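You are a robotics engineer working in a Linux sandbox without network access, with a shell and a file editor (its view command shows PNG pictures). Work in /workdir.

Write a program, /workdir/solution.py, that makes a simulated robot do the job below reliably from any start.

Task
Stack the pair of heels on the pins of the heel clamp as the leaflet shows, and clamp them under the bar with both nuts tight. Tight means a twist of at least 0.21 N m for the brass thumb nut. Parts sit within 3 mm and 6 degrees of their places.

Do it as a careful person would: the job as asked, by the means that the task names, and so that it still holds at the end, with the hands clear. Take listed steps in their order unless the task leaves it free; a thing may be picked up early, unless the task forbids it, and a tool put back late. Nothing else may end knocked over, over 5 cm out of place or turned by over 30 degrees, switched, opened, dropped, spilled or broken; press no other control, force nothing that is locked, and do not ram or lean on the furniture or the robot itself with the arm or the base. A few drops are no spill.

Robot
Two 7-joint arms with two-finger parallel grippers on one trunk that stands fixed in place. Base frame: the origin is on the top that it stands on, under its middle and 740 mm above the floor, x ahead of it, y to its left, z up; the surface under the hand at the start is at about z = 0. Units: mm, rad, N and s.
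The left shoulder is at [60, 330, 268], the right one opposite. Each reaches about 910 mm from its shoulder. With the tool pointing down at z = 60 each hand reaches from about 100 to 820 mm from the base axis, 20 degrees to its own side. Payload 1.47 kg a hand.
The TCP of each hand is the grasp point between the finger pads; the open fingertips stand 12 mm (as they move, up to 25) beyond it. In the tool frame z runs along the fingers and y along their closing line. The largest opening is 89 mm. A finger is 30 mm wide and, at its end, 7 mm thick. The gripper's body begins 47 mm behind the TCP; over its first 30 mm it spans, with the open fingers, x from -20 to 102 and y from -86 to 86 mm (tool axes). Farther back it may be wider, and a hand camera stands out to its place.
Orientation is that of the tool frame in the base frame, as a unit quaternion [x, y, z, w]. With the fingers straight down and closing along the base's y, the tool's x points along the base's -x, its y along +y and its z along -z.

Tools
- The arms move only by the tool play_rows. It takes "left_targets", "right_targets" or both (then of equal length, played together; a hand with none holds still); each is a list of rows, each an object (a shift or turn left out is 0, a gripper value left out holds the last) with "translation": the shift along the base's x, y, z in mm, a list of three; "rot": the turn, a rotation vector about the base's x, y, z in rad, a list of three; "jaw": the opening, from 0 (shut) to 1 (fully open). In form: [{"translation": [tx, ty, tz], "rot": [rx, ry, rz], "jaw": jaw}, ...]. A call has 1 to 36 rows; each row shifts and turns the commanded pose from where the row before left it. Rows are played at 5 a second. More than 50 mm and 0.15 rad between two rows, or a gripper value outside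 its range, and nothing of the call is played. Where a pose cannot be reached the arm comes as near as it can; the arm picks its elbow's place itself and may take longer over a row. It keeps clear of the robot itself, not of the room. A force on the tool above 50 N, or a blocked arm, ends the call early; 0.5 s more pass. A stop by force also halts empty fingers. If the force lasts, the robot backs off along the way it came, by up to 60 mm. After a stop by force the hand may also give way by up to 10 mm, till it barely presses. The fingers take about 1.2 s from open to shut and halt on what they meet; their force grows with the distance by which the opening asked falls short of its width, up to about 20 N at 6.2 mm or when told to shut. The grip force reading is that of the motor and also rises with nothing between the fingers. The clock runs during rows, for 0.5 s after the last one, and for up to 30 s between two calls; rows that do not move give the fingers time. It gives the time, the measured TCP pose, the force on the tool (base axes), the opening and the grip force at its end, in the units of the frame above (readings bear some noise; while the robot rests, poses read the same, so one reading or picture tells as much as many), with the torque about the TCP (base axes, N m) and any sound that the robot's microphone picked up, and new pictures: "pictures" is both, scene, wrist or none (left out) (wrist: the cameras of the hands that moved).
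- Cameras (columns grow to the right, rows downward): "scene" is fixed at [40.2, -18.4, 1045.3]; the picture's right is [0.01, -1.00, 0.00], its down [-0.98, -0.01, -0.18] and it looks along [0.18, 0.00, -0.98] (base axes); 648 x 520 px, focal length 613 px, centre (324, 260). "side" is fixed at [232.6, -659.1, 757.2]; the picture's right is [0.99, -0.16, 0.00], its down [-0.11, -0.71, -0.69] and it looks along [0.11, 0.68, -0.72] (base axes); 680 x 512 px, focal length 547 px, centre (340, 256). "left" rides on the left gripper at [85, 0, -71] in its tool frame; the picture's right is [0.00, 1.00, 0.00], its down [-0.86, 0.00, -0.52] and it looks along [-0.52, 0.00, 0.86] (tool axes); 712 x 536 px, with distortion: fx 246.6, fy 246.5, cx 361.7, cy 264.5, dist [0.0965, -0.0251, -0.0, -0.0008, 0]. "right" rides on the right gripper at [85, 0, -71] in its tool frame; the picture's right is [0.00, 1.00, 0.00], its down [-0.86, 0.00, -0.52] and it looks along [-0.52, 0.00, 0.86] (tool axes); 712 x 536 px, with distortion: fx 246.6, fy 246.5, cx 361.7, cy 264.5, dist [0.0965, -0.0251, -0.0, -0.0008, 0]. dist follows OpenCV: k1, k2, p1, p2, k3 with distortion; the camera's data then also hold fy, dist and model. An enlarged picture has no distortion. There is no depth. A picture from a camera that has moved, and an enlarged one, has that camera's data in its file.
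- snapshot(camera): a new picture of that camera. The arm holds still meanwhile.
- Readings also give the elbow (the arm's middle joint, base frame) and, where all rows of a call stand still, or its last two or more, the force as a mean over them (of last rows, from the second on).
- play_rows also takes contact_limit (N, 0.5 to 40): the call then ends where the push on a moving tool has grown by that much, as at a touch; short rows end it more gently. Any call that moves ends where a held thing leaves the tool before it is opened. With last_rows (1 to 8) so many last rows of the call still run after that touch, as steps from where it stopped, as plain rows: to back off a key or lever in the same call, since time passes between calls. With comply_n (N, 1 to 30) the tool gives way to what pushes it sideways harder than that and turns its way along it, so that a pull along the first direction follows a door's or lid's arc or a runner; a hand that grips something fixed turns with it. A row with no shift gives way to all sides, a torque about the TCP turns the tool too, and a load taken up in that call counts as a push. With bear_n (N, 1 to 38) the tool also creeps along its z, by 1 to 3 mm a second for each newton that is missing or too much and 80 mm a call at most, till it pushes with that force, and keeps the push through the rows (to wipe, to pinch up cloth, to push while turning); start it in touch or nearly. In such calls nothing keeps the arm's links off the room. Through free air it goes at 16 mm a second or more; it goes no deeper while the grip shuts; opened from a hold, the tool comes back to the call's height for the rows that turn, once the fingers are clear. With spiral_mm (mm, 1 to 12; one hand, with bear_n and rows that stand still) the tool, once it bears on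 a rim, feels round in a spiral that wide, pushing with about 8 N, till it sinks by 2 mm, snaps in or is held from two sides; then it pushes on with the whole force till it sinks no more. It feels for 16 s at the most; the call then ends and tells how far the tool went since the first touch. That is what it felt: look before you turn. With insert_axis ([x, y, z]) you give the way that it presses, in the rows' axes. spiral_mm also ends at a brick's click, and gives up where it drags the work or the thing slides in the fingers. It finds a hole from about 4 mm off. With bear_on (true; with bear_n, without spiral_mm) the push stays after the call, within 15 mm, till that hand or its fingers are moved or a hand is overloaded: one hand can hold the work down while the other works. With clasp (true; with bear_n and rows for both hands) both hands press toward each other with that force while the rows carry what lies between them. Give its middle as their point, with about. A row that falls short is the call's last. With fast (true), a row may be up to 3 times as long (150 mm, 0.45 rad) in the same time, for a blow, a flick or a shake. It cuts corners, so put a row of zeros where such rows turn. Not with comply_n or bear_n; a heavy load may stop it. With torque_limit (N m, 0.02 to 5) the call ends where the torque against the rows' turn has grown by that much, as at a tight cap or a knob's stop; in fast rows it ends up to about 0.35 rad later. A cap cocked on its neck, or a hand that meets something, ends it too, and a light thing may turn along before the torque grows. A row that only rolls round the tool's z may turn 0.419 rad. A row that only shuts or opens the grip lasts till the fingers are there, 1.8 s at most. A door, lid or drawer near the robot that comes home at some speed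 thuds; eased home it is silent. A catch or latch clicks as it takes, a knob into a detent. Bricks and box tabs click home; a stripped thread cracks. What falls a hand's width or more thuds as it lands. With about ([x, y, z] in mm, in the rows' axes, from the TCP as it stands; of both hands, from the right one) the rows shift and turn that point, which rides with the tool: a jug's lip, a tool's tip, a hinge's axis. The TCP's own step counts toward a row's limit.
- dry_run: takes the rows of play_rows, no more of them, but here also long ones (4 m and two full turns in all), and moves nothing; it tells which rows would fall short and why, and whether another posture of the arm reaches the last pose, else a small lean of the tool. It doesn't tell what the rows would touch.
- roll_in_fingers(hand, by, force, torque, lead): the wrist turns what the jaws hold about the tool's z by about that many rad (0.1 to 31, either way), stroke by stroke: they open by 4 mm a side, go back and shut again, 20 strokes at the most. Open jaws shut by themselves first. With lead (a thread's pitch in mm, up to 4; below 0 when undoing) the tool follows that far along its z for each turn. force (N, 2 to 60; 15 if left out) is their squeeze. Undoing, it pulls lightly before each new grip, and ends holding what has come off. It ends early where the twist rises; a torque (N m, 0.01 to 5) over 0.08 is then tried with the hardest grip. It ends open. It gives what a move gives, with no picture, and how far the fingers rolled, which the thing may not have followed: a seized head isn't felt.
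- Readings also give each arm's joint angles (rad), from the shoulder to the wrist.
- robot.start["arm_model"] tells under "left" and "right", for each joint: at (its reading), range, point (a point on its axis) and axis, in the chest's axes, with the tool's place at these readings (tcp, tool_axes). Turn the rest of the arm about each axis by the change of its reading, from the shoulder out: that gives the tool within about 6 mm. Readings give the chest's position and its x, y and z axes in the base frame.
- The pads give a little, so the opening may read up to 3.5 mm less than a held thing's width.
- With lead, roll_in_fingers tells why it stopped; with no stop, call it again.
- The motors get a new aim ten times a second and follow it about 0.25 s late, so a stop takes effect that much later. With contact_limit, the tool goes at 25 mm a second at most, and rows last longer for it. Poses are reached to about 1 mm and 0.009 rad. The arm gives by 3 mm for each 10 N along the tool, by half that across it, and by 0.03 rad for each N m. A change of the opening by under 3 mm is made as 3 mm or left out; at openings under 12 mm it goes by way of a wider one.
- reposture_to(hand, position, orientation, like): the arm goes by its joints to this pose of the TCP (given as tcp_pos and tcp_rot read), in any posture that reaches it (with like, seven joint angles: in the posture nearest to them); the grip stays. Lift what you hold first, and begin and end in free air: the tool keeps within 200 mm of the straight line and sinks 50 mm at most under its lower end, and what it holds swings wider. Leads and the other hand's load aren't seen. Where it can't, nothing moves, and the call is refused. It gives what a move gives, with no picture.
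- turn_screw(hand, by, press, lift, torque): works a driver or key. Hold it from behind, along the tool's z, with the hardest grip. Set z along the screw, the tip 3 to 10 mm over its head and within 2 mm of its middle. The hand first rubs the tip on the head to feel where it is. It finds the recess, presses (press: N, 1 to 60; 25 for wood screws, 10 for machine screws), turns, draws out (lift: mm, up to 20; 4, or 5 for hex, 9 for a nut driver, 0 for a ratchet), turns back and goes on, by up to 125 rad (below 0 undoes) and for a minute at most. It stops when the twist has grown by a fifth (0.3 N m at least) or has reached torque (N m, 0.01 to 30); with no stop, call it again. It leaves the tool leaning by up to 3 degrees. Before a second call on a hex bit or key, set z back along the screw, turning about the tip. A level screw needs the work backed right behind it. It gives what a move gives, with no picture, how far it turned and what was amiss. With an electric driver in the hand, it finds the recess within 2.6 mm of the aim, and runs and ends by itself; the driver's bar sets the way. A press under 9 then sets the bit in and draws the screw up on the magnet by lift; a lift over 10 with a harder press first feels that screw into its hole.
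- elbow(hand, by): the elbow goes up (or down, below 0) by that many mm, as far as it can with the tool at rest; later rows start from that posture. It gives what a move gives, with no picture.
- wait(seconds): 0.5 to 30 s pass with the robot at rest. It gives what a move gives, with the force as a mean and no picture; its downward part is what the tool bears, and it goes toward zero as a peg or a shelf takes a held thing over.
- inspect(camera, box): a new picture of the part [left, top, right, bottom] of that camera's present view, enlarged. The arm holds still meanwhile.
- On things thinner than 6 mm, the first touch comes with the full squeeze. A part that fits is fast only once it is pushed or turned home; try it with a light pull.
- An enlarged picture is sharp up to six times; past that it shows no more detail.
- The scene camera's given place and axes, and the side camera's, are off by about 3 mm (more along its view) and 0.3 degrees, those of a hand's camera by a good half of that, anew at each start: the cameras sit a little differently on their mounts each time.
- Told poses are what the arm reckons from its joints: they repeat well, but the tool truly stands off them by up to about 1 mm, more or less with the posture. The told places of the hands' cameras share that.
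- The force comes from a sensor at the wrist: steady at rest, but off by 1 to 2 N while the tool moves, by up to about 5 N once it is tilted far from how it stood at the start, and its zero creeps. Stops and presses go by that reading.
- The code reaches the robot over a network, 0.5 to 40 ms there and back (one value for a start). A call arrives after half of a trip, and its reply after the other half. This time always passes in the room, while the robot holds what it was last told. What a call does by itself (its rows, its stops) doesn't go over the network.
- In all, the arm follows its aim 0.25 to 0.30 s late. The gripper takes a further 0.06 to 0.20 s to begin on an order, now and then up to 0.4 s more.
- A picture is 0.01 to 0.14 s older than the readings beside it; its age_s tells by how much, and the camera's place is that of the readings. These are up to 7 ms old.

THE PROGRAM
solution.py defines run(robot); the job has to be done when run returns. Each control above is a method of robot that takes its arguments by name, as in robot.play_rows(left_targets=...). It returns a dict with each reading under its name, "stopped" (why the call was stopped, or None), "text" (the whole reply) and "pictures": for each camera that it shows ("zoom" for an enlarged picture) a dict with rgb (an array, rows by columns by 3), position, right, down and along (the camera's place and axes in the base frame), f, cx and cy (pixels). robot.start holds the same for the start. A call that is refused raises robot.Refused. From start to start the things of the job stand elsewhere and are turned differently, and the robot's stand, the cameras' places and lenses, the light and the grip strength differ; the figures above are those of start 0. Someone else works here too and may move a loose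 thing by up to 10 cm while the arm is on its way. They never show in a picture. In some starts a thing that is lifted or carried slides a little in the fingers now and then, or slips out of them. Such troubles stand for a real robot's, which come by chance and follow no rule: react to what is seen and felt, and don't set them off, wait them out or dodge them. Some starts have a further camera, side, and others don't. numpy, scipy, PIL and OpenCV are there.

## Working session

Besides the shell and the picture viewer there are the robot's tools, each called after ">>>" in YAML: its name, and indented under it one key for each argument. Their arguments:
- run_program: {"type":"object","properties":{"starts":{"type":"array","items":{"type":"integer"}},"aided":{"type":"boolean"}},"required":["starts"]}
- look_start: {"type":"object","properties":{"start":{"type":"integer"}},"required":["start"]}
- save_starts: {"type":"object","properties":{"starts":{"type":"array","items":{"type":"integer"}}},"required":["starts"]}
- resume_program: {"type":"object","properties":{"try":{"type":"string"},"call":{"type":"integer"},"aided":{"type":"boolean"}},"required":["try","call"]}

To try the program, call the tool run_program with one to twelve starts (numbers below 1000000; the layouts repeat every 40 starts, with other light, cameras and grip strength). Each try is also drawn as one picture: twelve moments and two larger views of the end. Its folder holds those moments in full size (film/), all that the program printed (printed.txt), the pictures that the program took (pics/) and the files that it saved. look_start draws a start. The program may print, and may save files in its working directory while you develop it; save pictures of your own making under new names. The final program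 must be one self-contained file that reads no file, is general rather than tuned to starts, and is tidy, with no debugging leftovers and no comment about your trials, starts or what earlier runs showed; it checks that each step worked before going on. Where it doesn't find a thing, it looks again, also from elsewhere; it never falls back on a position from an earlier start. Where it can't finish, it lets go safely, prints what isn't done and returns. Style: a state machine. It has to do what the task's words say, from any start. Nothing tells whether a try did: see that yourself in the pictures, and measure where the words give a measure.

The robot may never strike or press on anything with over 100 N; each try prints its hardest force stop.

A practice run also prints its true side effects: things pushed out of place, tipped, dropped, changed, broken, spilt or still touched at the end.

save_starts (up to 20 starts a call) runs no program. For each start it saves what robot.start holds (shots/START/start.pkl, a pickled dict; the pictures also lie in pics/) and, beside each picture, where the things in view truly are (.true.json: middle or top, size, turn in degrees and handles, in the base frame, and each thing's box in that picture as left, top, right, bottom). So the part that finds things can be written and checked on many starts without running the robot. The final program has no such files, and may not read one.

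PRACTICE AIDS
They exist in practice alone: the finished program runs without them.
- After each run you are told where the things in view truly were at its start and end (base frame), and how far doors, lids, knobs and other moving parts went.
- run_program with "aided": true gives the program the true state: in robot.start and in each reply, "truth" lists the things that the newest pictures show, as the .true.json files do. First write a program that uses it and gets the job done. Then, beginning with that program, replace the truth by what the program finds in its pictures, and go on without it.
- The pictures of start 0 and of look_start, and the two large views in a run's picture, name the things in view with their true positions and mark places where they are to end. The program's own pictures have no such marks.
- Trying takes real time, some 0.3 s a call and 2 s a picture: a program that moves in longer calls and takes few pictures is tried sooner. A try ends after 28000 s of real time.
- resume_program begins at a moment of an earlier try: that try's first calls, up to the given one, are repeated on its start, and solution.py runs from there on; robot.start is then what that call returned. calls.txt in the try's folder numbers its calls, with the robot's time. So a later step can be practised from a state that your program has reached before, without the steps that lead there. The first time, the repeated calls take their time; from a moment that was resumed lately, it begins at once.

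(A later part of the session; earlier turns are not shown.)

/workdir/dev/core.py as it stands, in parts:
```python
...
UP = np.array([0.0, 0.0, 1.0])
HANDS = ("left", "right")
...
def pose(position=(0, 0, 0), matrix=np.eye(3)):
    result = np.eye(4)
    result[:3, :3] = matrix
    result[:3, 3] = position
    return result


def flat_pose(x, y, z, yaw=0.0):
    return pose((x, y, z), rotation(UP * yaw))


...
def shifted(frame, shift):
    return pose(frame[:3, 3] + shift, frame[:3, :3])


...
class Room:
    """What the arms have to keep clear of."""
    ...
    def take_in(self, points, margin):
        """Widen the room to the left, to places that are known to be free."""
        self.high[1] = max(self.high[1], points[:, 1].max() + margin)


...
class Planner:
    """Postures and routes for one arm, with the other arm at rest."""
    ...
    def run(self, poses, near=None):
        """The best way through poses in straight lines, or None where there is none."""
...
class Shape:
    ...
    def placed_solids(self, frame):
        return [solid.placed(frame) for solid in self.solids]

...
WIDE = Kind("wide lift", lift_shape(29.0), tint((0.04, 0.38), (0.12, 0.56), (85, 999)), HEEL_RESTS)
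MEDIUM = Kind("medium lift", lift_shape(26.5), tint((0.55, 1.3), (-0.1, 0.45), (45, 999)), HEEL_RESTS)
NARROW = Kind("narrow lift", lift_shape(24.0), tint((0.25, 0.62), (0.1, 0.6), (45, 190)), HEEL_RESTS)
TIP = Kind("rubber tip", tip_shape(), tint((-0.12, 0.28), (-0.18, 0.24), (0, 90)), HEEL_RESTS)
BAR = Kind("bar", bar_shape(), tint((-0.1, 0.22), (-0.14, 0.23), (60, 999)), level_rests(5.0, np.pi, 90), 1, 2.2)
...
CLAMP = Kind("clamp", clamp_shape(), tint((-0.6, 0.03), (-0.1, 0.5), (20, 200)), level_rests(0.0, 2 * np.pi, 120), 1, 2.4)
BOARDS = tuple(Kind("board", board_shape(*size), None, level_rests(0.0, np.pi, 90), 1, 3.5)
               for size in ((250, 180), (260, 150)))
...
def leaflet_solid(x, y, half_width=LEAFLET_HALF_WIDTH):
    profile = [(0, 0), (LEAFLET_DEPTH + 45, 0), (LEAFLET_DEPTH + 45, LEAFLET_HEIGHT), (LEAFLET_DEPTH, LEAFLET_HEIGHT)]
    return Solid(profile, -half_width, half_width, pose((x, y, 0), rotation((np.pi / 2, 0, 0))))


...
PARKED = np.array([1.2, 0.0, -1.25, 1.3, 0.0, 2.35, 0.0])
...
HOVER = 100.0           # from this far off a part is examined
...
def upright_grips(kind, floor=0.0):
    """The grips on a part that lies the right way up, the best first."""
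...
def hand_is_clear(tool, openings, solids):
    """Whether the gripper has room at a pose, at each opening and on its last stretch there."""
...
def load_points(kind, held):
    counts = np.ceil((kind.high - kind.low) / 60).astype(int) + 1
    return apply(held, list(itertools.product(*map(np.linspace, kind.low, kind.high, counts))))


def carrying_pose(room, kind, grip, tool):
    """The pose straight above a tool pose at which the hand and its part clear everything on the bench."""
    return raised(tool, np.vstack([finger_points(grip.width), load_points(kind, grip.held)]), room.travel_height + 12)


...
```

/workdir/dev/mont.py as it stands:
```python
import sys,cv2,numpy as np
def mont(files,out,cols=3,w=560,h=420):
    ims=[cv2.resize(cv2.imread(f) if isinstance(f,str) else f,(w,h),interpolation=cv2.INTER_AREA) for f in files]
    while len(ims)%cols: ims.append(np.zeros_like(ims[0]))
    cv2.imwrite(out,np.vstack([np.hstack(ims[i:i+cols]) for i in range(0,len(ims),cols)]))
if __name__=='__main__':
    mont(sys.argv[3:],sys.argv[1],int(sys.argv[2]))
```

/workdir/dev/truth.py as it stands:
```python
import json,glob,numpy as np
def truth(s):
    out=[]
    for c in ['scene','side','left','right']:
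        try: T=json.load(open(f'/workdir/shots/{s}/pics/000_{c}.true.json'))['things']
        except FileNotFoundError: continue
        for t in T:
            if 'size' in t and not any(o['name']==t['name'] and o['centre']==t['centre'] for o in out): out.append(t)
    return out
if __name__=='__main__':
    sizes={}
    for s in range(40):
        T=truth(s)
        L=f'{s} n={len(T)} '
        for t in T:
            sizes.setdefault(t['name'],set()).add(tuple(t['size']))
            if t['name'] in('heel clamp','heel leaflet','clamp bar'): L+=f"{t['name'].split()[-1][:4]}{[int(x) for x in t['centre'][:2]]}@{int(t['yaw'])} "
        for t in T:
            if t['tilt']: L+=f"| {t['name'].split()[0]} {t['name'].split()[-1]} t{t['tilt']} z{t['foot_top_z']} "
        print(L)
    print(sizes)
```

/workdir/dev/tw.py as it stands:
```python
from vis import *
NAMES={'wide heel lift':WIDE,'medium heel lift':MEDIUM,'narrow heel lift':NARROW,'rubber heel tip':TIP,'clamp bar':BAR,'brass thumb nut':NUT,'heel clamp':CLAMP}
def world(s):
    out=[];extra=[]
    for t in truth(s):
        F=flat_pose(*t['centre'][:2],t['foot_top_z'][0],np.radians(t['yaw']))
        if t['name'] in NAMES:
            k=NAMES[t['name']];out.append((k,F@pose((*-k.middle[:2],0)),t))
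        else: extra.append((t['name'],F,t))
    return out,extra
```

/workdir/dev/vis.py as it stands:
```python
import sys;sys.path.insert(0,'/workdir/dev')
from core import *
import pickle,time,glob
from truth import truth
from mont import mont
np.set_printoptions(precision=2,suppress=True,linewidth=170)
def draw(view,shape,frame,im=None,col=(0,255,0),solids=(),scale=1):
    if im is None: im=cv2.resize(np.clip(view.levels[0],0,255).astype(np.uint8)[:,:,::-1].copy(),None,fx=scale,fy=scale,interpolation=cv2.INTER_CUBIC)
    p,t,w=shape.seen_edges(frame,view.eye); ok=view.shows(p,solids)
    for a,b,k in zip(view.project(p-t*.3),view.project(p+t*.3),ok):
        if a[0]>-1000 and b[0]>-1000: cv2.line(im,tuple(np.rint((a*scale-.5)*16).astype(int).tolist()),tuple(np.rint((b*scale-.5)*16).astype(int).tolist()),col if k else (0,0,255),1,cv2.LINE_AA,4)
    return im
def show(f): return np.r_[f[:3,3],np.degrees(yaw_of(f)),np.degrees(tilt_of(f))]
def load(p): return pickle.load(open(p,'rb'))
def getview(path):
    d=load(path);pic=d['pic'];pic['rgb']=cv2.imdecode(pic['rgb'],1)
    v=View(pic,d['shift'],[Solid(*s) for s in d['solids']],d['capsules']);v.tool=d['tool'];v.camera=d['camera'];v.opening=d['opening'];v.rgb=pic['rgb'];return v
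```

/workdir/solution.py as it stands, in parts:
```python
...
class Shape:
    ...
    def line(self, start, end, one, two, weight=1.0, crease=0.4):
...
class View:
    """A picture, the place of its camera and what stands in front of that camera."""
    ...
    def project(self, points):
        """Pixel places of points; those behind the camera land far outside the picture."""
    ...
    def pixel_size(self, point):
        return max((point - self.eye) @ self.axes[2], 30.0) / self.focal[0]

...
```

View /workdir/start0/pics/000_scene.png

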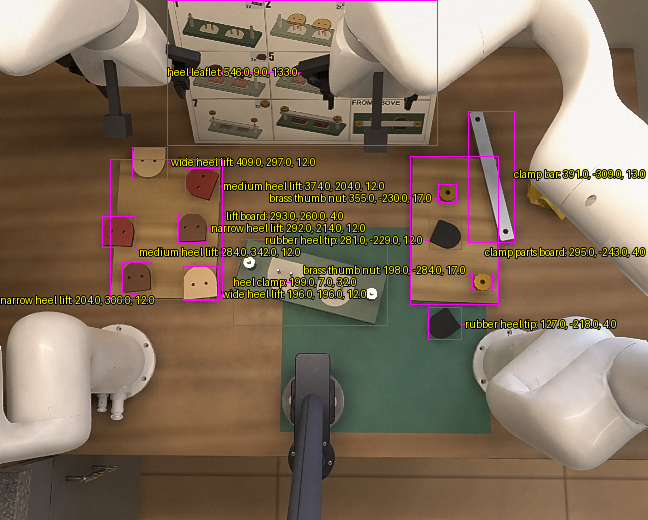

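View /workdir/start0/pics/000_side.png

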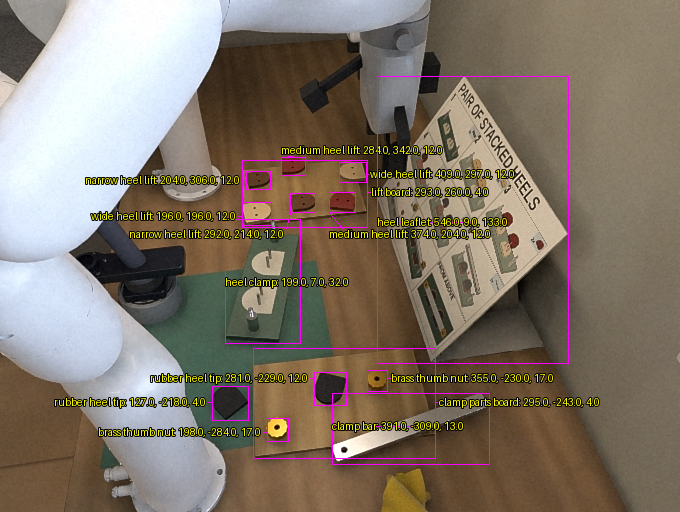

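```bash
cd /workdir && python3 dev/truth.py | cut -c1-220 && cat shots/0/pics/000_scene.true.json | head -c 2500; python3 dev/mont.py view/a.png 4 $(for s in 1 2 4 7 10 11 14 16 17 18 19 21; do echo shots/$s/pics/000_scene.png; done)
```

```text
0 n=15 clam[199, 7]@76 bar[391, -309]@11 leaf[546, 9]@-90 
1 n=15 clam[197, -153]@162 bar[168, -497]@-8 leaf[544, -197]@-91 
2 n=15 clam[286, -352]@-11 bar[297, -644]@0 leaf[548, -292]@-89 | brass nut t7 z[-1.0, 20.0] 
3 n=15 clam[277, -283]@86 bar[171, -608]@-157 leaf[543, -290]@-90 | wide lift t10 z[0.0, 18.0] | clamp bar t8 z[0.0, 25.0] 
4 n=15 clam[197, -286]@100 bar[321, -587]@-177 leaf[543, -290]@-90 
5 n=15 clam[264, -288]@35 bar[281, -577]@171 leaf[544, -305]@-89 | wide lift t10 z[0.0, 19.0] 
6 n=15 clam[210, 107]@6 bar[212, -184]@-179 leaf[542, 104]@-89 | narrow lift t15 z[0.0, 23.0] | brass nut t7 z[-1.0, 20.0] 
7 n=15 clam[251, -1]@62 bar[373, -325]@2 leaf[543, 10]@-90 | rubber tip t10 z[0.0, 19.0] 
8 n=14 clam[200, -179]@-171 bar[196, -526]@-3 leaf[550, -255]@-90 | wide lift t13 z[0.0, 24.0] | rubber tip t13 z[-1.0, 19.0] | brass nut t46 z[-8.0, 32.0] 
9 n=15 clam[294, -311]@-2 bar[167, -598]@-10 leaf[545, -297]@-90 | wide lift t14 z[-2.0, 23.0] | narrow lift t17 z[-2.0, 24.0] | brass nut t90 z[-6.0, 33.0] 
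10 n=15 clam[270, -208]@141 bar[325, -504]@164 leaf[543, -190]@-90 | wide lift t10 z[0.0, 18.0] | clamp bar t9 z[0.0, 24.0] 
11 n=15 clam[246, -173]@-6 bar[205, -555]@-163 leaf[543, -279]@-89 | rubber tip t13 z[-2.0, 20.0] | brass nut t7 z[-2.0, 20.0] 
12 n=15 clam[282, -297]@130 bar[289, -571]@-4 leaf[543, -290]@-90 | wide lift t12 z[-3.0, 22.0] | narrow lift t14 z[0.0, 24.0] 
13 n=15 clam[222, -299]@68 bar[242, -603]@8 leaf[543, -290]@-90 | brass nut t90 z[-6.0, 33.0] 
14 n=15 clam[204, -195]@-174 bar[223, -486]@-171 leaf[544, -191]@-92 | wide lift t15 z[-3.0, 24.0] | narrow lift t17 z[0.0, 23.0] 
15 n=15 clam[256, -210]@-156 bar[404, -494]@176 leaf[543, -190]@-90 
16 n=15 clam[221, -215]@178 bar[307, -537]@-168 leaf[494, -248]@-91 | wide lift t11 z[0.0, 21.0] 
17 n=15 clam[222, 11]@-58 bar[365, -279]@171 leaf[548, 2]@-91 | wide lift t13 z[-3.0, 23.0] 
18 n=15 clam[194, 11]@51 bar[316, -302]@-175 leaf[541, 43]@-88 
19 n=15 clam[286, -209]@-3 bar[359, -522]@10 leaf[543, -240]@-90 | brass nut t90 z[-6.0, 33.0] 
20 n=15 clam[276, 78]@148 bar[172, -194]@-15 leaf[543, 110]@-90 
21 n=15 clam[195, 3]@43 bar[288, -275]@-2 leaf[543, 10]@-90 | wide lift t11 z[-2.0, 21.0] 
22 n=15 clam[201, 3]@55 bar[293, -275]@0 leaf[545, 24]@-90 | brass nut t48 z[-8.0, 32.0] 
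23 n=14 clam[214, 81]@173 bar[298, -290]@3 leaf[543, 10]@-90 | brass nut t47 z[-8.0, 32.0] 
24 n=15 clam[296, 58]@173 bar[382, -300]@15 leaf[543, 10]@-90 
25 n=15 clam[252, -205]@-40 bar[412, -491]@17 leaf[543, -190]@-90 | wide lift t11 z[-2.0, 21.0] | rubber tip t16 z[0.0, 20.0] 
26 n=15 clam[246, 23]@13 bar[299, -296]@5 leaf[543, 10]@-90 
27 n=15 clam[237, -288]@-72 bar[162, -570]@160 leaf[543, -290]@-90 | wide lift t13 z[0.0, 21.0] 
28 n=15 clam[290, -204]@12 bar[293, -475]@0 leaf[543, -189]@-92 | rubber tip t13 z[-2.0, 20.0] 
29 n=15 clam[293, -251]@165 bar[262, -610]@-14 leaf[543, -290]@-90 | wide lift t10 z[0.0, 20.0] | rubber tip t15 z[0.0, 20.0] | clamp bar t10 z[0.0, 24.0] 
30 n=15 clam[216, 1]@-90 bar[294, -284]@-2 leaf[543, 10]@-90 | wide lift t14 z[-1.0, 23.0] 
31 n=15 clam[274, -80]@9 bar[250, -400]@-177 leaf[543, -90]@-90 | wide lift t13 z[-2.0, 23.0] | brass nut t90 z[-6.0, 33.0] 
32 n=15 clam[285, -215]@177 bar[429, -472]@9 leaf[543, -190]@-90 | wide lift t12 z[-2.0, 21.0] | rubber tip t17 z[0.0, 25.0] | clamp bar t4 z[0.0, 25.0] 
33 n=15 clam[211, -194]@93 bar[254, -487]@-13 leaf[543, -190]@-90 
34 n=15 clam[272, -316]@165 bar[299, -561]@4 leaf[549, -363]@-90 | wide lift t12 z[0.0, 24.0] | wide lift t11 z[0.0, 21.0] 
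35 n=15 clam[286, -336]@-145 bar[363, -637]@167 leaf[543, -340]@-90 
36 n=15 clam[222, -183]@158 bar[296, -555]@-12 leaf[499, -245]@-90 | rubber tip t16 z[-2.0, 22.0] 
37 n=15 clam[226, 91]@5 bar[293, -275]@0 leaf[543, 10]@-90 | rubber tip t11 z[-1.0, 18.0] | brass nut t7 z[-2.0, 20.0] 
38 n=14 clam[261, -302]@-88 bar[349, -602]@20 leaf[549, -251]@-90 | rubber tip t11 z[0.0, 17.0] | brass nut t44 z[-9.0, 33.0] 
39 n=15 clam[263, -359]@-141 bar[304, -617]@-170 leaf[541, -302]@-90 | wide lift t10 z[0.0, 21.0] | wide lift t12 z[-3.0, 22.0] | rubber tip t14 z[-2.0, 21.0] 
{'heel clamp': {(250.0, 90.0, 65.0)}, 'wide heel lift': {(58.0, 55.0, 8.0)}, 'medium heel lift': {(52.0, 52.0, 8.0)}, 'narrow heel lift': {(48.0, 50.0, 8.0)}, 'rubber heel tip': {(44.0, 48.0, 8.0)}, 'clamp bar': {(240.0,
{"time_s": 0.0, "things": [{"name": "heel clamp", "centre": [199.0, 7.0, 32.0], "size": [250.0, 90.0, 65.0], "yaw": 76.0, "tilt": 0, "foot_top_z": [0.0, 65.0], "box": [233, 239, 387, 325]}, {"name": "wide heel lift", "centre": [196.0, 196.0, 12.0], "size": [58.0, 55.0, 8.0], "yaw": -83.0, "tilt": 0, "foot_top_z": [8.0, 16.0], "box": [183, 266, 218, 300]}, {"name": "wide heel lift", "centre": [409.0, 297.0, 12.0], "size": [58.0, 55.0, 8.0], "yaw": 88.0, "tilt": 0, "foot_top_z": [8.0, 16.0], "box": [132, 147, 167, 179]}, {"name": "medium heel lift", "centre": [374.0, 204.0, 12.0], "size": [52.0, 52.0, 8.0], "yaw": -19.0, "tilt": 0, "foot_top_z": [8.0, 16.0], "box": [185, 168, 219, 201]}, {"name": "medium heel lift", "centre": [284.0, 342.0, 12.0], "size": [52.0, 52.0, 8.0], "yaw": -93.0, "tilt": 0, "foot_top_z": [8.0, 16.0], "box": [102, 216, 135, 247]}, {"name": "narrow heel lift", "centre": [292.0, 214.0, 12.0], "size": [48.0, 50.0, 8.0], "yaw": -87.0, "tilt": 0, "foot_top_z": [8.0, 16.0],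 "box": [178, 213, 207, 242]}, {"name": "narrow heel lift", "centre": [204.0, 306.0, 12.0], "size": [48.0, 50.0, 8.0], "yaw": -83.0, "tilt": 0, "foot_top_z": [8.0, 16.0], "box": [122, 262, 151, 293]}, {"name": "rubber heel tip", "centre": [127.0, -218.0, 4.0], "size": [44.0, 48.0, 8.0], "yaw": 34.0, "tilt": 0, "foot_top_z": [0.0, 8.0], "box": [428, 307, 461, 339]}, {"name": "rubber heel tip", "centre": [281.0, -229.0, 12.0], "size": [44.0, 48.0, 8.0], "yaw": 156.0, "tilt": 0, "foot_top_z": [8.0, 16.0], "box": [429, 219, 461, 249]}, {"name": "clamp bar", "centre": [391.0, -309.0, 13.0], "size": [240.0, 24.0, 10.0], "yaw": 11.0, "tilt": 0, "foot_top_z": [8.0, 18.0], "box": [468, 111, 514, 242]}, {"name": "brass thumb nut", "centre": [355.0, -230.0, 17.0], "size": [30.0, 30.0, 17.0], "yaw": -6.0, "tilt": 0, "foot_top_z": [8.0, 25.0], "box": [438, 184, 456, 202]}, {"name": "brass thumb nut", "centre": [198.0, -284.0, 17.0], "size": [30.0, 30.0, 17.0], "yaw": 56.0, "tilt": 0, "foot_top_z": [8.0, 25.0], "box": [472, 273, 492, 291]}, {"name": "heel leaflet", "centre": [546.0, 9.0, 133.0], "size": [420.0, 193.0, 265.0], "yaw": -90.0, "tilt": 0, "foot_top_z": [0.0, 265.0], "box": [167, 0, 437, 145]}, {"name": "lift board", "centre": [293.0, 260.0, 4.0], "size": [180.0, 250.0, 8.0], "yaw": -90.0, "tilt": 0, "foot_top_z": [0.0, 8.0], "box": [110, 159, 222, 299]}, {"name": "clamp parts board", "centre": [295.0, -243.0, 4.0], "size": [150.0, 260.0, 8.0], "yaw": -92.0, "tilt": 0, "foot
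```

View /workdir/view/a.png

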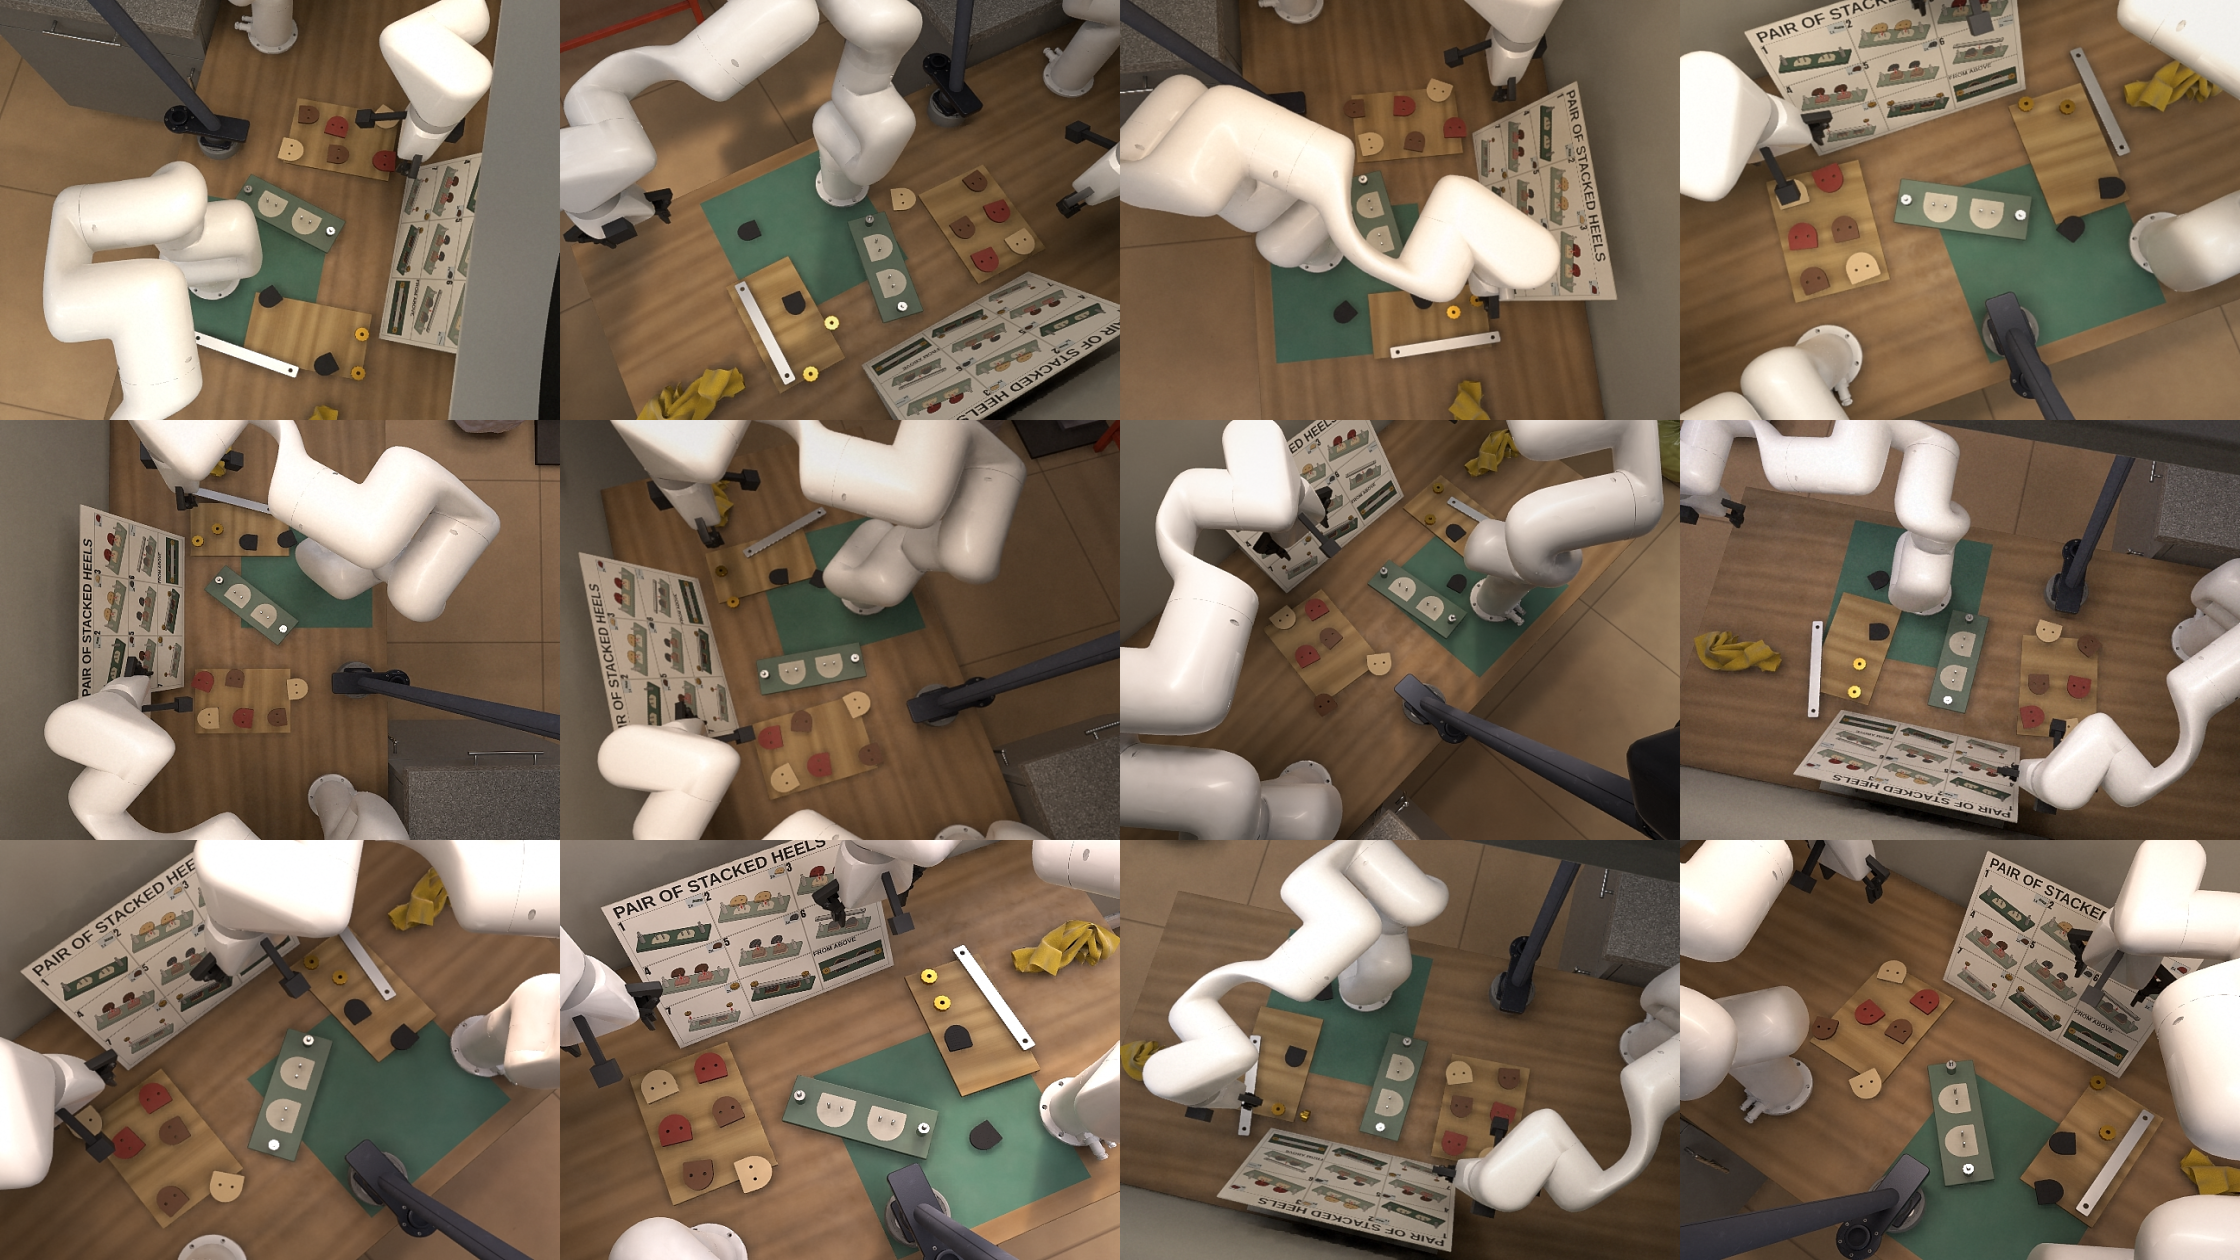

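```bash
cd /workdir && cat > dev/t9.py <<'EOF'
from tw import *
class FA:
    def is_parked(s,h):return True
seats={WIDE:0,MEDIUM:1,NARROW:2,TIP:3}
from collections import Counter
cases=[(s,WIDE,0) for s in (1,2,10,14,16,17,36)]+[(s,WIDE,1) for s in (0,4,18,21,22)]+[(0,NARROW,1),(11,TIP,0),(19,TIP,0),(7,BAR,0)]
for s,k,i in cases:
    W,X=world(s);A=FA();A.room=Room();t=[t for n,F,t in X if 'leaf' in n][0];A.room.solids=[leaflet_solid(t['centre'][0]-96.5,t['centre'][1])]
    A.room.take_in(np.array([F[:3,3] for k_,F,t in W]),200)
    C=[F for k_,F,t in W if k_ is CLAMP][0]
    B=[x for n,F,t in X if 'board' in n for x in BOARDS[0 if 'lift' in n else 1].shape.placed_solids(F@flat_pose(0,0,0,np.pi/2))]
    _,F,t=[w for w in W if w[0] is k][i]
    if t['tilt']:F=shifted(F,UP*(8-F[2,3]))
    sol=B+[x for j,H,u in W if u is not t for x in j.shape.placed_solids(H)]
    print(s,k.name,show(F),'clamp',show(C))
    for side in (1,-1):
      seat=C@(flat_pose(side*44,0,10+8*seats[k]) if k in seats else flat_pose(0,0,42,np.pi*(side<0)))
      for h in HANDS:
        c=Counter()
        for g in upright_grips(k):
            tool=g.tool(F);pl=Planner(h,A.room,PARKED)
            a=hand_is_clear(tool,(g.width,g.width+7),sol)
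            b=pl.run([tool@pose(-HOVER*UP),tool,carrying_pose(A.room,k,g,tool)]) is not None
            end=g.tool(seat);cc=hand_is_clear(end,(g.width,g.width+7),sol);pl.load=load_points(k,g.held)
            d=pl.run([carrying_pose(A.room,k,g,end),end]) is not None
            c[''.join(x if y else '-' for x,y in zip('cPcL',(a,b,cc,d)))]+=1
        print('   ',side,h,dict(c))
EOF
time python3 dev/t9.py
```

```text
1 wide lift [169.5    6.18   8.   -93.     0.  ] clamp [ 197. -153.    0.  162.    0.]
    1 left {'c-cL': 14, 'c--L': 13, 'cP-L': 1}
    1 right {'c-c-': 6, 'c---': 6, 'c-cL': 8, 'c--L': 7, 'cP-L': 1}
    -1 left {'c-cL': 14, 'c--L': 13, 'cP-L': 1}
    -1 right {'c-cL': 14, 'c--L': 13, 'cP-L': 1}
2 wide lift [ 163.63 -230.22    0.    -23.      0.  ] clamp [ 286. -352.    0.  -11.    0.]
    1 left {'-Pc-': 8, 'cP--': 3, 'c---': 7, '--c-': 4, 'cP-L': 3, 'c--L': 1, '--cL': 2}
    1 right {'-PcL': 8, 'cP-L': 5, 'c--L': 9, '--cL': 6}
    -1 left {'-PcL': 6, 'cP-L': 6, 'c--L': 4, '--cL': 3, '--c-': 3, 'c---': 4, '-Pc-': 2}
    -1 right {'-PcL': 8, 'cP-L': 5, 'c--L': 9, '--cL': 3, '--c-': 3}
10 wide lift [153.49  26.31   8.    95.     0.  ] clamp [ 270. -208.    0.  141.    0.]
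    1 left {'c-cL': 14, 'c--L': 13, 'cP-L': 1}
    1 right {'c-cL': 14, 'c--L': 13, 'cP-L': 1}
    -1 left {'c-cL': 14, 'c--L': 13, 'cP-L': 1}
    -1 right {'c-cL': 14, 'c--L': 13, 'cP-L': 1}
14 wide lift [149.76  -3.15   8.    52.     0.  ] clamp [ 204. -195.    0. -174.    0.]
    1 left {'c-cL': 12, 'c--L': 11, 'c-c-': 2, 'c---': 2, 'cP-L': 1}
    1 right {'c-cL': 12, 'c--L': 10, 'c-c-': 2, 'c---': 3, 'cP-L': 1}
    -1 left {'c-cL': 14, 'c--L': 13, 'cP-L': 1}
    -1 right {'c-cL': 14, 'c--L': 13, 'cP-L': 1}
16 wide lift [104.53 -22.57   8.   -97.     0.  ] clamp [ 221. -215.    0.  178.    0.]
    1 left {'c-cL': 12, 'c--L': 12, 'c-c-': 2, 'c---': 2}
    1 right {'c-cL': 13, 'c--L': 11, 'c-c-': 1, 'c---': 3}
    -1 left {'c-cL': 14, 'c--L': 14}
    -1 right {'c-cL': 14, 'c--L': 14}
17 wide lift [163.15 214.24   8.    38.     0.  ] clamp [222.  11.   0. -58.   0.]
    1 left {'c-cL': 14, 'c--L': 8, 'cP-L': 6}
    1 right {'c-cL': 14, 'c--L': 7, 'cP-L': 7}
    -1 left {'c-cL': 14, 'c--L': 7, 'cP--': 6, 'c---': 1}
    -1 right {'c-cL': 14, 'c--L': 6, 'cP--': 6, 'cP-L': 1, 'c---': 1}
36 wide lift [152.53 -36.43   8.   -83.     0.  ] clamp [ 222. -183.    0.  158.    0.]
    1 left {'c-cL': 14, 'c--L': 12, 'cP--': 1, 'c---': 1}
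    1 right {'c-c-': 6, 'c---': 6, 'c-cL': 8, 'c--L': 7, 'cP-L': 1}
    -1 left {'c-cL': 14, 'c--L': 13, 'cP-L': 1}
    -1 right {'c-cL': 14, 'c--L': 13, 'cP-L': 1}
0 wide lift [412.5  296.88   8.    88.     0.  ] clamp [199.   7.   0.  76.   0.]
    1 left {'cPcL': 14, 'cP-L': 9, 'c--L': 5}
    1 right {'c-cL': 10, 'c--L': 12, 'cPcL': 3, 'cPc-': 1, 'cP-L': 2}
    -1 left {'cPc-': 14, 'cP--': 5, 'cP-L': 4, 'c---': 3, 'c--L': 2}
    -1 right {'c-c-': 10, 'c---': 6, 'c--L': 6, 'cPc-': 4, 'cP--': 2}
4 wide lift [378.59  39.12   8.   153.     0.  ] clamp [ 197. -286.    0.  100.    0.]
    1 left {'cPcL': 12, 'cP--': 6, 'cP-L': 8, 'cPc-': 2}
    1 right {'cPcL': 12, 'cP--': 6, 'cP-L': 8, 'cPc-': 2}
    -1 left {'cPc-': 14, 'cP--': 8, 'cP-L': 6}
    -1 right {'cPc-': 14, 'cP--': 7, 'cP-L': 7}
18 wide lift [379.5  305.82   8.   -87.     0.  ] clamp [194.  11.   0.  51.   0.]
    1 left {'cPcL': 14, 'cP-L': 13, 'c--L': 1}
    1 right {'c-cL': 10, 'c--L': 10, 'cPcL': 4, 'cP-L': 4}
    -1 left {'cPc-': 14, 'cP--': 11, 'c---': 1, 'cP-L': 2}
    -1 right {'c-c-': 10, 'c---': 10, 'cPc-': 4, 'cP--': 2, 'cP-L': 2}
21 wide lift [397.69 314.86   8.   -71.     0.  ] clamp [195.   3.   0.  43.   0.]
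    1 left {'cPcL': 14, 'cP-L': 14}
    1 right {'c-cL': 10, 'c--L': 12, 'cPcL': 4, 'cP-L': 2}
    -1 left {'cPc-': 14, 'cP--': 12, 'cP-L': 2}
    -1 right {'c-c-': 10, 'c---': 11, 'cPc-': 4, 'c--L': 1, 'cP--': 1, 'cP-L': 1}
22 wide lift [373.51 313.69   8.   -85.     0.  ] clamp [201.   3.   0.  55.   0.]
    1 left {'cPcL': 14, 'cP-L': 13, 'c--L': 1}
    1 right {'c-cL': 10, 'c--L': 10, 'cPcL': 4, 'cP-L': 4}
    -1 left {'cPc-': 14, 'cP--': 10, 'cP-L': 3, 'c---': 1}
    -1 right {'c-c-': 10, 'c---': 9, 'cPc-': 4, 'c--L': 1, 'cP--': 2, 'cP-L': 2}
0 narrow lift [203.01 305.88   8.   -83.     0.  ] clamp [199.   7.   0.  76.   0.]
    1 left {'c-cL': 21, 'cPcL': 7}
    1 right {'c-cL': 19, 'cPcL': 8, 'c-c-': 1}
    -1 left {'c-c-': 15, 'cPc-': 7, 'c-cL': 6}
    -1 right {'c-c-': 14, 'cPc-': 8, 'c-cL': 6}
11 rubber tip [ 155.81 -395.83    8.     48.      0.  ] clamp [ 246. -173.    0.   -6.    0.]
    1 left {'c-cL': 28}
    1 right {'c-cL': 28}
    -1 left {'c-cL': 28}
    -1 right {'c-c-': 11, 'c-cL': 17}
19 rubber tip [  95.09 -428.23    0.   -158.      0.  ] clamp [ 286. -209.    0.   -3.    0.]
    1 left {'c-cL': 28}
    1 right {'c-cL': 28}
    -1 left {'c-cL': 28}
    -1 right {'c-c-': 6, 'c-cL': 22}
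7 bar [ 373. -325.    0.    2.    0.] clamp [251.  -1.   0.  62.   0.]
    1 left {'--cL': 31, '-PcL': 11}
    1 right {'-PcL': 33, '--cL': 9}
    -1 left {'--cL': 31, '-PcL': 11}
    -1 right {'-PcL': 33, '--cL': 9}
real	3m33.187s
user	3m12.376s
sys	0m16.864s
```

```bash
cd /workdir && cat > dev/t10.py <<'EOF'
from vis import *
import json
def pic(s,c):
    d=load(f'shots/{s}/start.pkl')['pictures'][c];return View(d),d['rgb']
ims=[]
def crop(v,rgb,pt,r=130):
    c=v.project(np.array(pt,float));k=r/v.pixel_size(np.array(pt,float))
    M=np.array([[280/k,0,280-c[0]*280/k],[0,280/k,280-c[1]*280/k]])
    im=cv2.warpAffine(rgb[:,:,::-1].copy(),M,(560,560),flags=cv2.INTER_CUBIC)
    im=(255*(im/255.)**.6).astype(np.uint8)
    def L(a,b,col):
        p=(v.project(np.array([a,b],float))-.5)@M[:,:2].T+M[:,2];cv2.line(im,tuple(p[0].astype(int).tolist()),tuple(p[1].astype(int).tolist()),col,1)
    return im,L
vs=[pic(s,c) for s,c in((0,'side'),(0,'scene'),(11,'scene'),(17,'scene'))]
for r,n in(('009_start22',10),('009_start9',8)):
    v=getview(f'runs/{r}/v{n:03d}.pkl');vs.append((v,v.rgb))
for v,rgb in vs:
    im,L=crop(v,rgb,(0,0,80),170)
    L((0,0,0),(100,0,0),(0,0,255));L((0,0,0),(0,100,0),(0,255,0));L((0,0,0),(0,0,150),(255,0,0));L((0,0,100),(100,0,100),(0,0,255));L((100,0,0),(100,0,150),(0,255,255))
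    ims.append(im)
mont(ims,'view/a.png',3,560,560)
EOF
python3 dev/t10.py; grep -n "dry_run" -r runs/*/solution.py | head -5; ls runs/007_start20 runs/006_start2; grep -h -m3 -A3 "fall" runs/00[3-7]*/printed.txt runs/00[3-7]*/log.txt 2>/dev/null | cut -c1-600 | head -12
```

```text
runs/003_start0/solution.py:43:    rep=robot.dry_run(right_targets=[{'translation':[-100,-200,-100]},{'translation':[-50,-100,0]}]); print(rep)
runs/006_start2/solution.py:51:    return b.r.dry_run(**{h+'_targets':rows})['text']
runs/007_start20/solution.py:105:    return b.r.dry_run(**{h+'_targets':rows})['text'].replace('hand would fall short','').replace('the arm would ','')[:130]
runs/006_start2:
base0.pkl
base0.png
calls.txt
film
film.png
fing0.33.pkl
fing0.33.png
fing0.55.pkl
fing0.55.png
fing0.7.pkl
fing0.7.png
fing0.pkl
fing0.png
fing1.pkl
fing1.png
grip0.pkl
grip0.png
grip1.pkl
grip1.png
log.txt
pics
printed.txt
side0.pkl
side0.png
solution.py

runs/007_start20:
calls.txt
film
film.png
log.txt
pics
printed.txt
solution.py
{'stopped': None, 'text': "right hand would fall short: row 1, 2 (row 1: the arm would meet the robot's body; short by 60.0 mm and 0.0 rad; no clear posture reaches the last pose from here)", 'right hand would fall short': "row 1, 2 (row 1: the arm would meet the robot's body; short by 60.0 mm and 0.0 rad; no clear posture reaches the last pose from here)", 'truth': [{'name': 'heel clamp', 'centre': [199.0, 7.0, 32.0], 'size': [250.0, 90.0, 65.0], 'yaw': 76.0, 'tilt': 0, 'foot_top_z': [0.0, 65.0]}, {'name': 'wide heel lift', 'centre': [196.0, 196.0, 12.0], 'size': [58.0, 55.0, 8.0], 'yaw': -83
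[{'name': 'heel clamp', 'centre': [199.0, 7.0, 32.0], 'size': [250.0, 90.0, 65.0], 'yaw': 76.0, 'tilt': 0, 'foot_top_z': [0.0, 65.0]}, {'name': 'wide heel lift', 'centre': [196.0, 196.0, 12.0], 'size': [58.0, 55.0, 8.0], 'yaw': -83.0, 'tilt': 0, 'foot_top_z': [8.0, 16.0]}, {'name': 'wide heel lift', 'centre': [409.0, 297.0, 12.0], 'size': [58.0, 55.0, 8.0], 'yaw': 88.0, 'tilt': 0, 'foot_top_z': [8.0, 16.0]}, {'name': 'medium heel lift', 'centre': [374.0, 204.0, 12.0], 'size': [52.0, 52.0, 8.0], 'yaw': -19.0, 'tilt': 0, 'foot_top_z': [8.0, 16.0]}, {'name': 'medium heel lift', 'centre': [284.0, 
--
R 260 0 right hand would fall short: row 1, 2, 3, 4 (row 1: joint 2, 7 at its end (1 is at the shoulder); short by 2.0 mm and 0.419 rad; another posture of the arm reaches the last pose)
R 260 90 right hand would fall short: row 2, 3, 4 (row 2: joint 2, 7 at its end (1 is at the shoulder); short by 31.0 mm and 0.471 rad; another posture of the arm reaches the last pose)
R 260 180 every row is in reach
R 260 270 every row is in reach
R 230 0 right hand would fall short: row 1, 2, 3, 4 (row 1: joint 2, 7 at its end (1 is at the shoulder); short by 2.0 mm and 0.419 rad; another posture of the arm reaches the last pose)
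R 230 90 right hand would fall short: row 2, 3, 4 (row 2: joint 2, 7 at its end (1 is at the shoulder); short by 31.0 mm and 0.471 rad; another posture of the arm reaches the last pose)
R 230 180 every row is in reach
R 230 270 every row is in reach
```

View /workdir/view/a.png

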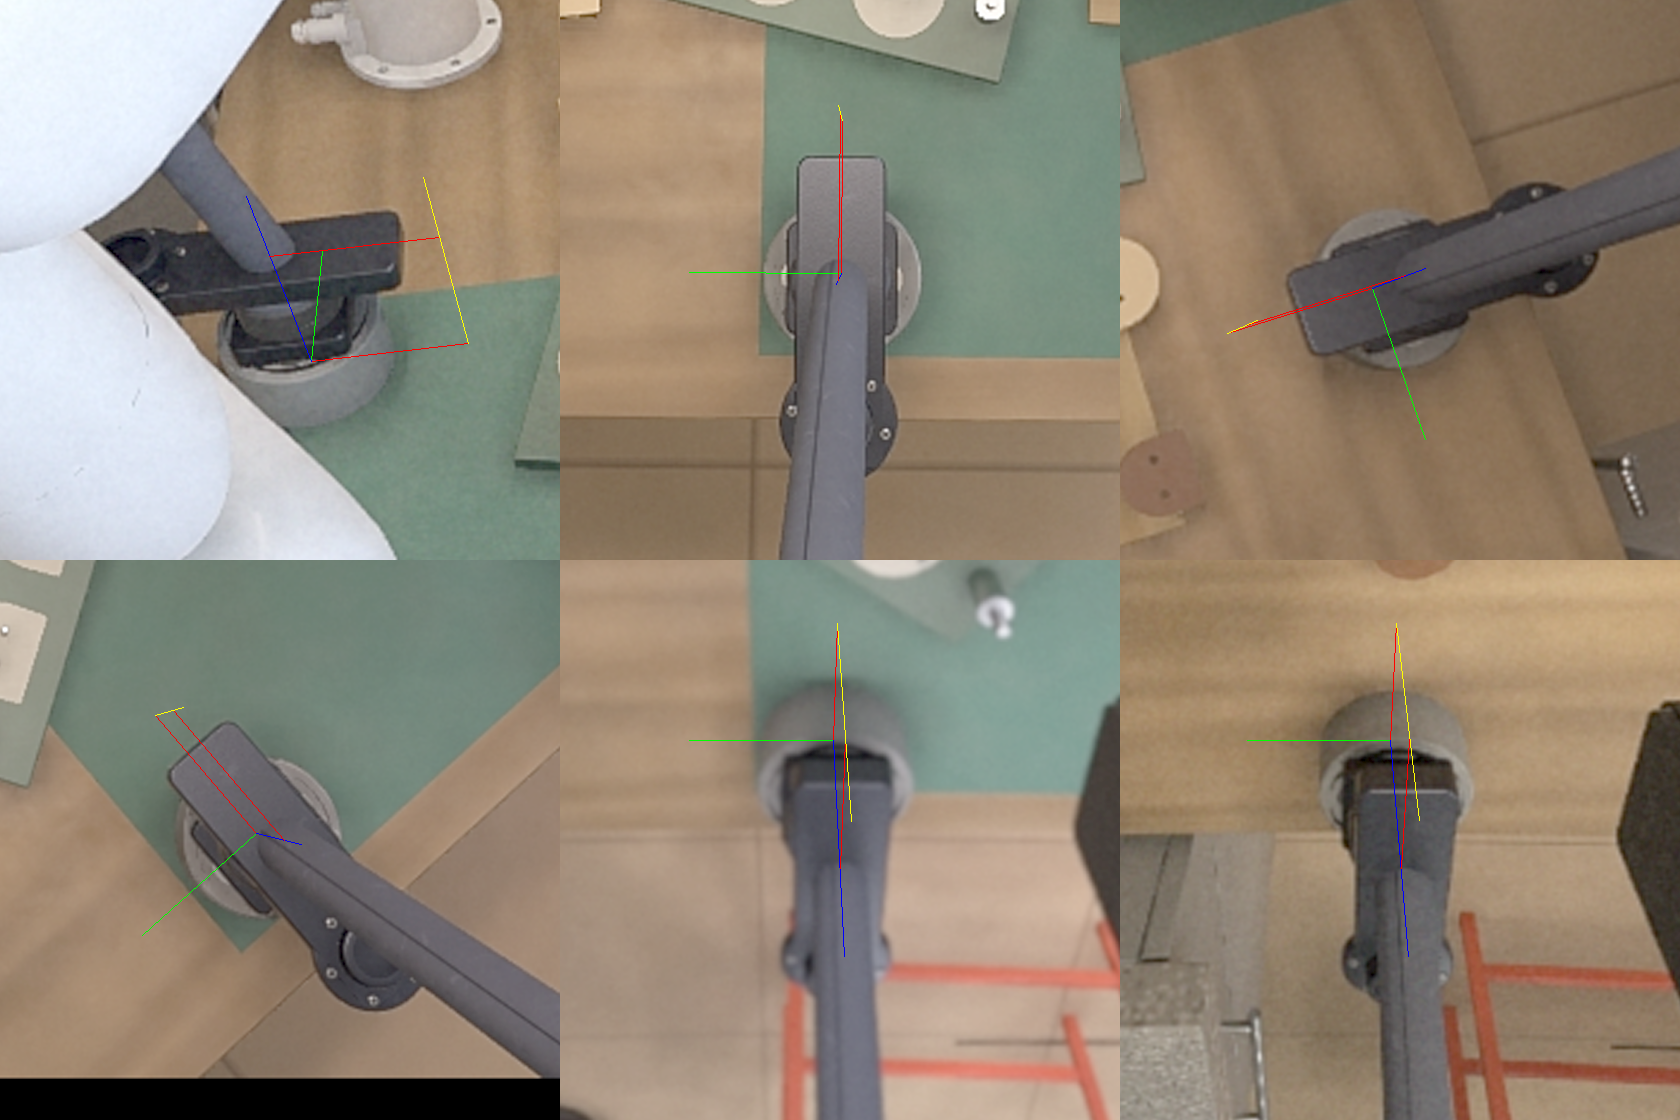

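```bash
cd /workdir && cat >> dev/t10.py <<'EOF'
from scipy.optimize import least_squares
def tile(v,p):
    pt=np.array((0,0,80.));c=v.project(pt);k=170/v.pixel_size(pt);return (v.project(np.array(p,float))-.5-c)*280/k+280
obs=[(0,(1,1,1),(395,211)),(0,(1,-1,1),(401,261)),(0,(1,-1,0),(406,287)),(1,(1,1,1),(238,156)),(1,(1,-1,1),(326,156)),(3,(1,-1,1),(230,158)),(3,(1,1,1),(164,212)),(4,(1,1,1),(241,222)),(4,(1,-1,1),(333,222)),(4,(1,1,0),(242,198)),(4,(1,-1,0),(329,198)),(5,(1,1,1),(238,228)),(5,(1,-1,1),(340,228))]
r=least_squares(lambda q:np.concatenate([tile(vs[i][0],(q[0],s[1]*q[1],q[2+s[2]]))-u for i,s,u in obs]),[72,26,90,110]);print(r.x,r.fun)
EOF
python3 dev/t10.py; cat runs/007_start20/log.txt | cut -c1-200 | head -40
```

```text
[ 75.14  24.76  87.65 106.45] [ 2.22 -5.48 -6.95  3.29 -5.39 -1.36  0.13 -4.32 -5.25 -3.59  2.71 -2.72  6.99 -2.14 -3.97  1.96 -0.23  2.33 -4.81 -1.38 -0.16 -1.05  2.37 -4.51 -3.6  -3.69]
[-1.06 -0.39  0.49  2.18  0.19  1.31  2.5 ] [ 0.07  0.36  0.82  1.62 -0.27  1.28 -2.2 ]
rp left [ 0.   -0.3   0.    2.    0.    1.44  0.  ] dq 0.033 span 2.5 dp [-0.39 -0.1   0.03] 3.6 4.4 None
time_s: 3.6
left_tcp_pos: [449.2, 329.9, 349.3]
left_tcp_rot: [1.0, 0.001, 0.001, -0.001]
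left_wrist_force: [0.4, 0.0, -0.2]
left_torque: [-0.01, 0.05, -0.01]
left_opening: 88.8
left_finger_force: 0.1
left_joint angles: [-0.033, -0.3, 0.03, 2.002, 0.007, 1.44, -0.005]
left_elbow: [23.0, 327.1, 563.1]
right_tcp_pos: [459.7, 51.5, 259.5]
right_tcp_rot: [0.0, 1.0, 0.001, 0.002]
right_wrist_force: [0.0, 0.0, 0.0]
right_torque: [0.0, 0.0, 0.0]
right_opening: 88.8
right_finger_force: 0.1
right_joint angles: [0.075, 0.356, 0.824, 1.616, -0.271, 1.285, -2.199]
right_elbow: [192.0, -281.0, 529.9]
chest position: [-0.3, 0.1, 267.8]
chest axes: [[1.0, 0.0, 0.0], [0.0, 1.0, 0.0], [0.0, 0.0, 1.0]]
rp right [-0.   -0.73  0.    2.45  0.    1.42 -0.  ] dq 0.005 span 2.2 dp [-0.3  0.   0.2] 3.2 3.5 None
rp right [-0.06 -0.82  0.06  2.84  0.05  1.12 -0.83] dq 0.013 span 0.83 dp [-0.3 -0.4  0.2] 1.7 2.2 None
rp right [ 0.41 -0.24 -0.34  2.62  3.02 -0.75  2.51] dq 0.033 span 3.33 dp [-0.3  0.4  0.4] 4.4 4.8 None
45 120 right : row 2 (row 2: meet the robot's body; short by 23.0 mm and 0.0 rad; no clear posture reaches the last pose from here)
45 78 right : row 2 (row 2: meet the robot's body; short by 29.0 mm and 0.0 rad; no clear posture reaches the last pose from here)
45 35 right : row 2 (row 2: meet the robot's body; short by 37.0 mm and 0.0 rad; no clear posture reaches the last pose from here)
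rp right [-0.08 -0.95  0.1   3.07  0.09  1.02 -0.07] dq 0.011 span 2.94 dp [-0.4 -0.3 -0.2] 4.4 5.4 None
0 120 right : row 2 (row 2: joint 2, 4 at its end (1 is at the shoulder); short by 35.0 mm and 0.0 rad; no clear posture reaches the las
0 78 right : row 2 (row 2: joint 2, 4 at its end (1 is at the shoulder); short by 66.0 mm and 0.0 rad; no clear posture reaches the las
0 35 right : row 2 (row 2: joint 4 at its end (1 is at the shoulder); short by 85.0 mm and 0.0 rad; no clear posture reaches the last p
rp right [ 0.41 -0.24 -0.34  2.62  3.02 -0.75  1.73] dq 0.019 span 2.94 dp [ 0.2 -0.1  0.3] 4.1 5.9 None
90 120 right : row 2 (row 2: meet the robot's body; short by 54.0 mm and 0.0 rad; no clear posture reaches the last pose from here)
90 78 right : row 2 (row 2: meet the robot's body; short by 55.0 mm and 0.0 rad; no clear posture reaches the last pose from here)
90 35 right : row 2 (row 2: meet the robot's body; short by 66.0 mm and 0.0 rad; no clear posture reaches the last pose from here)
rp right [ 0.41 -0.24 -0.35  2.62  3.02 -0.75  0.94] dq 0.034 span 0.78 dp [ 0.2 -0.3 -0. ] 1.7 2.0 None
135 120 right : row 2 (row 2: meet the robot's body; short by 31.0 mm and 0.0 rad; no clear posture reaches the last pose from here)
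135 78 right : row 2 (row 2: meet the robot's body; short by 34.0 mm and 0.0 rad; no clear posture reaches the last pose from here)
135 35 right : row 2 (row 2: meet the robot's body; short by 44.0 mm and 0.0 rad; no clear posture reaches the last pose from here)
rp right [ 0.41 -0.24 -0.35  2.62  3.02 -0.75 -2.2 ] dq 0.065 span 3.15 dp [-0.3  0.2 -0.3] 4.3 4.8 None
```

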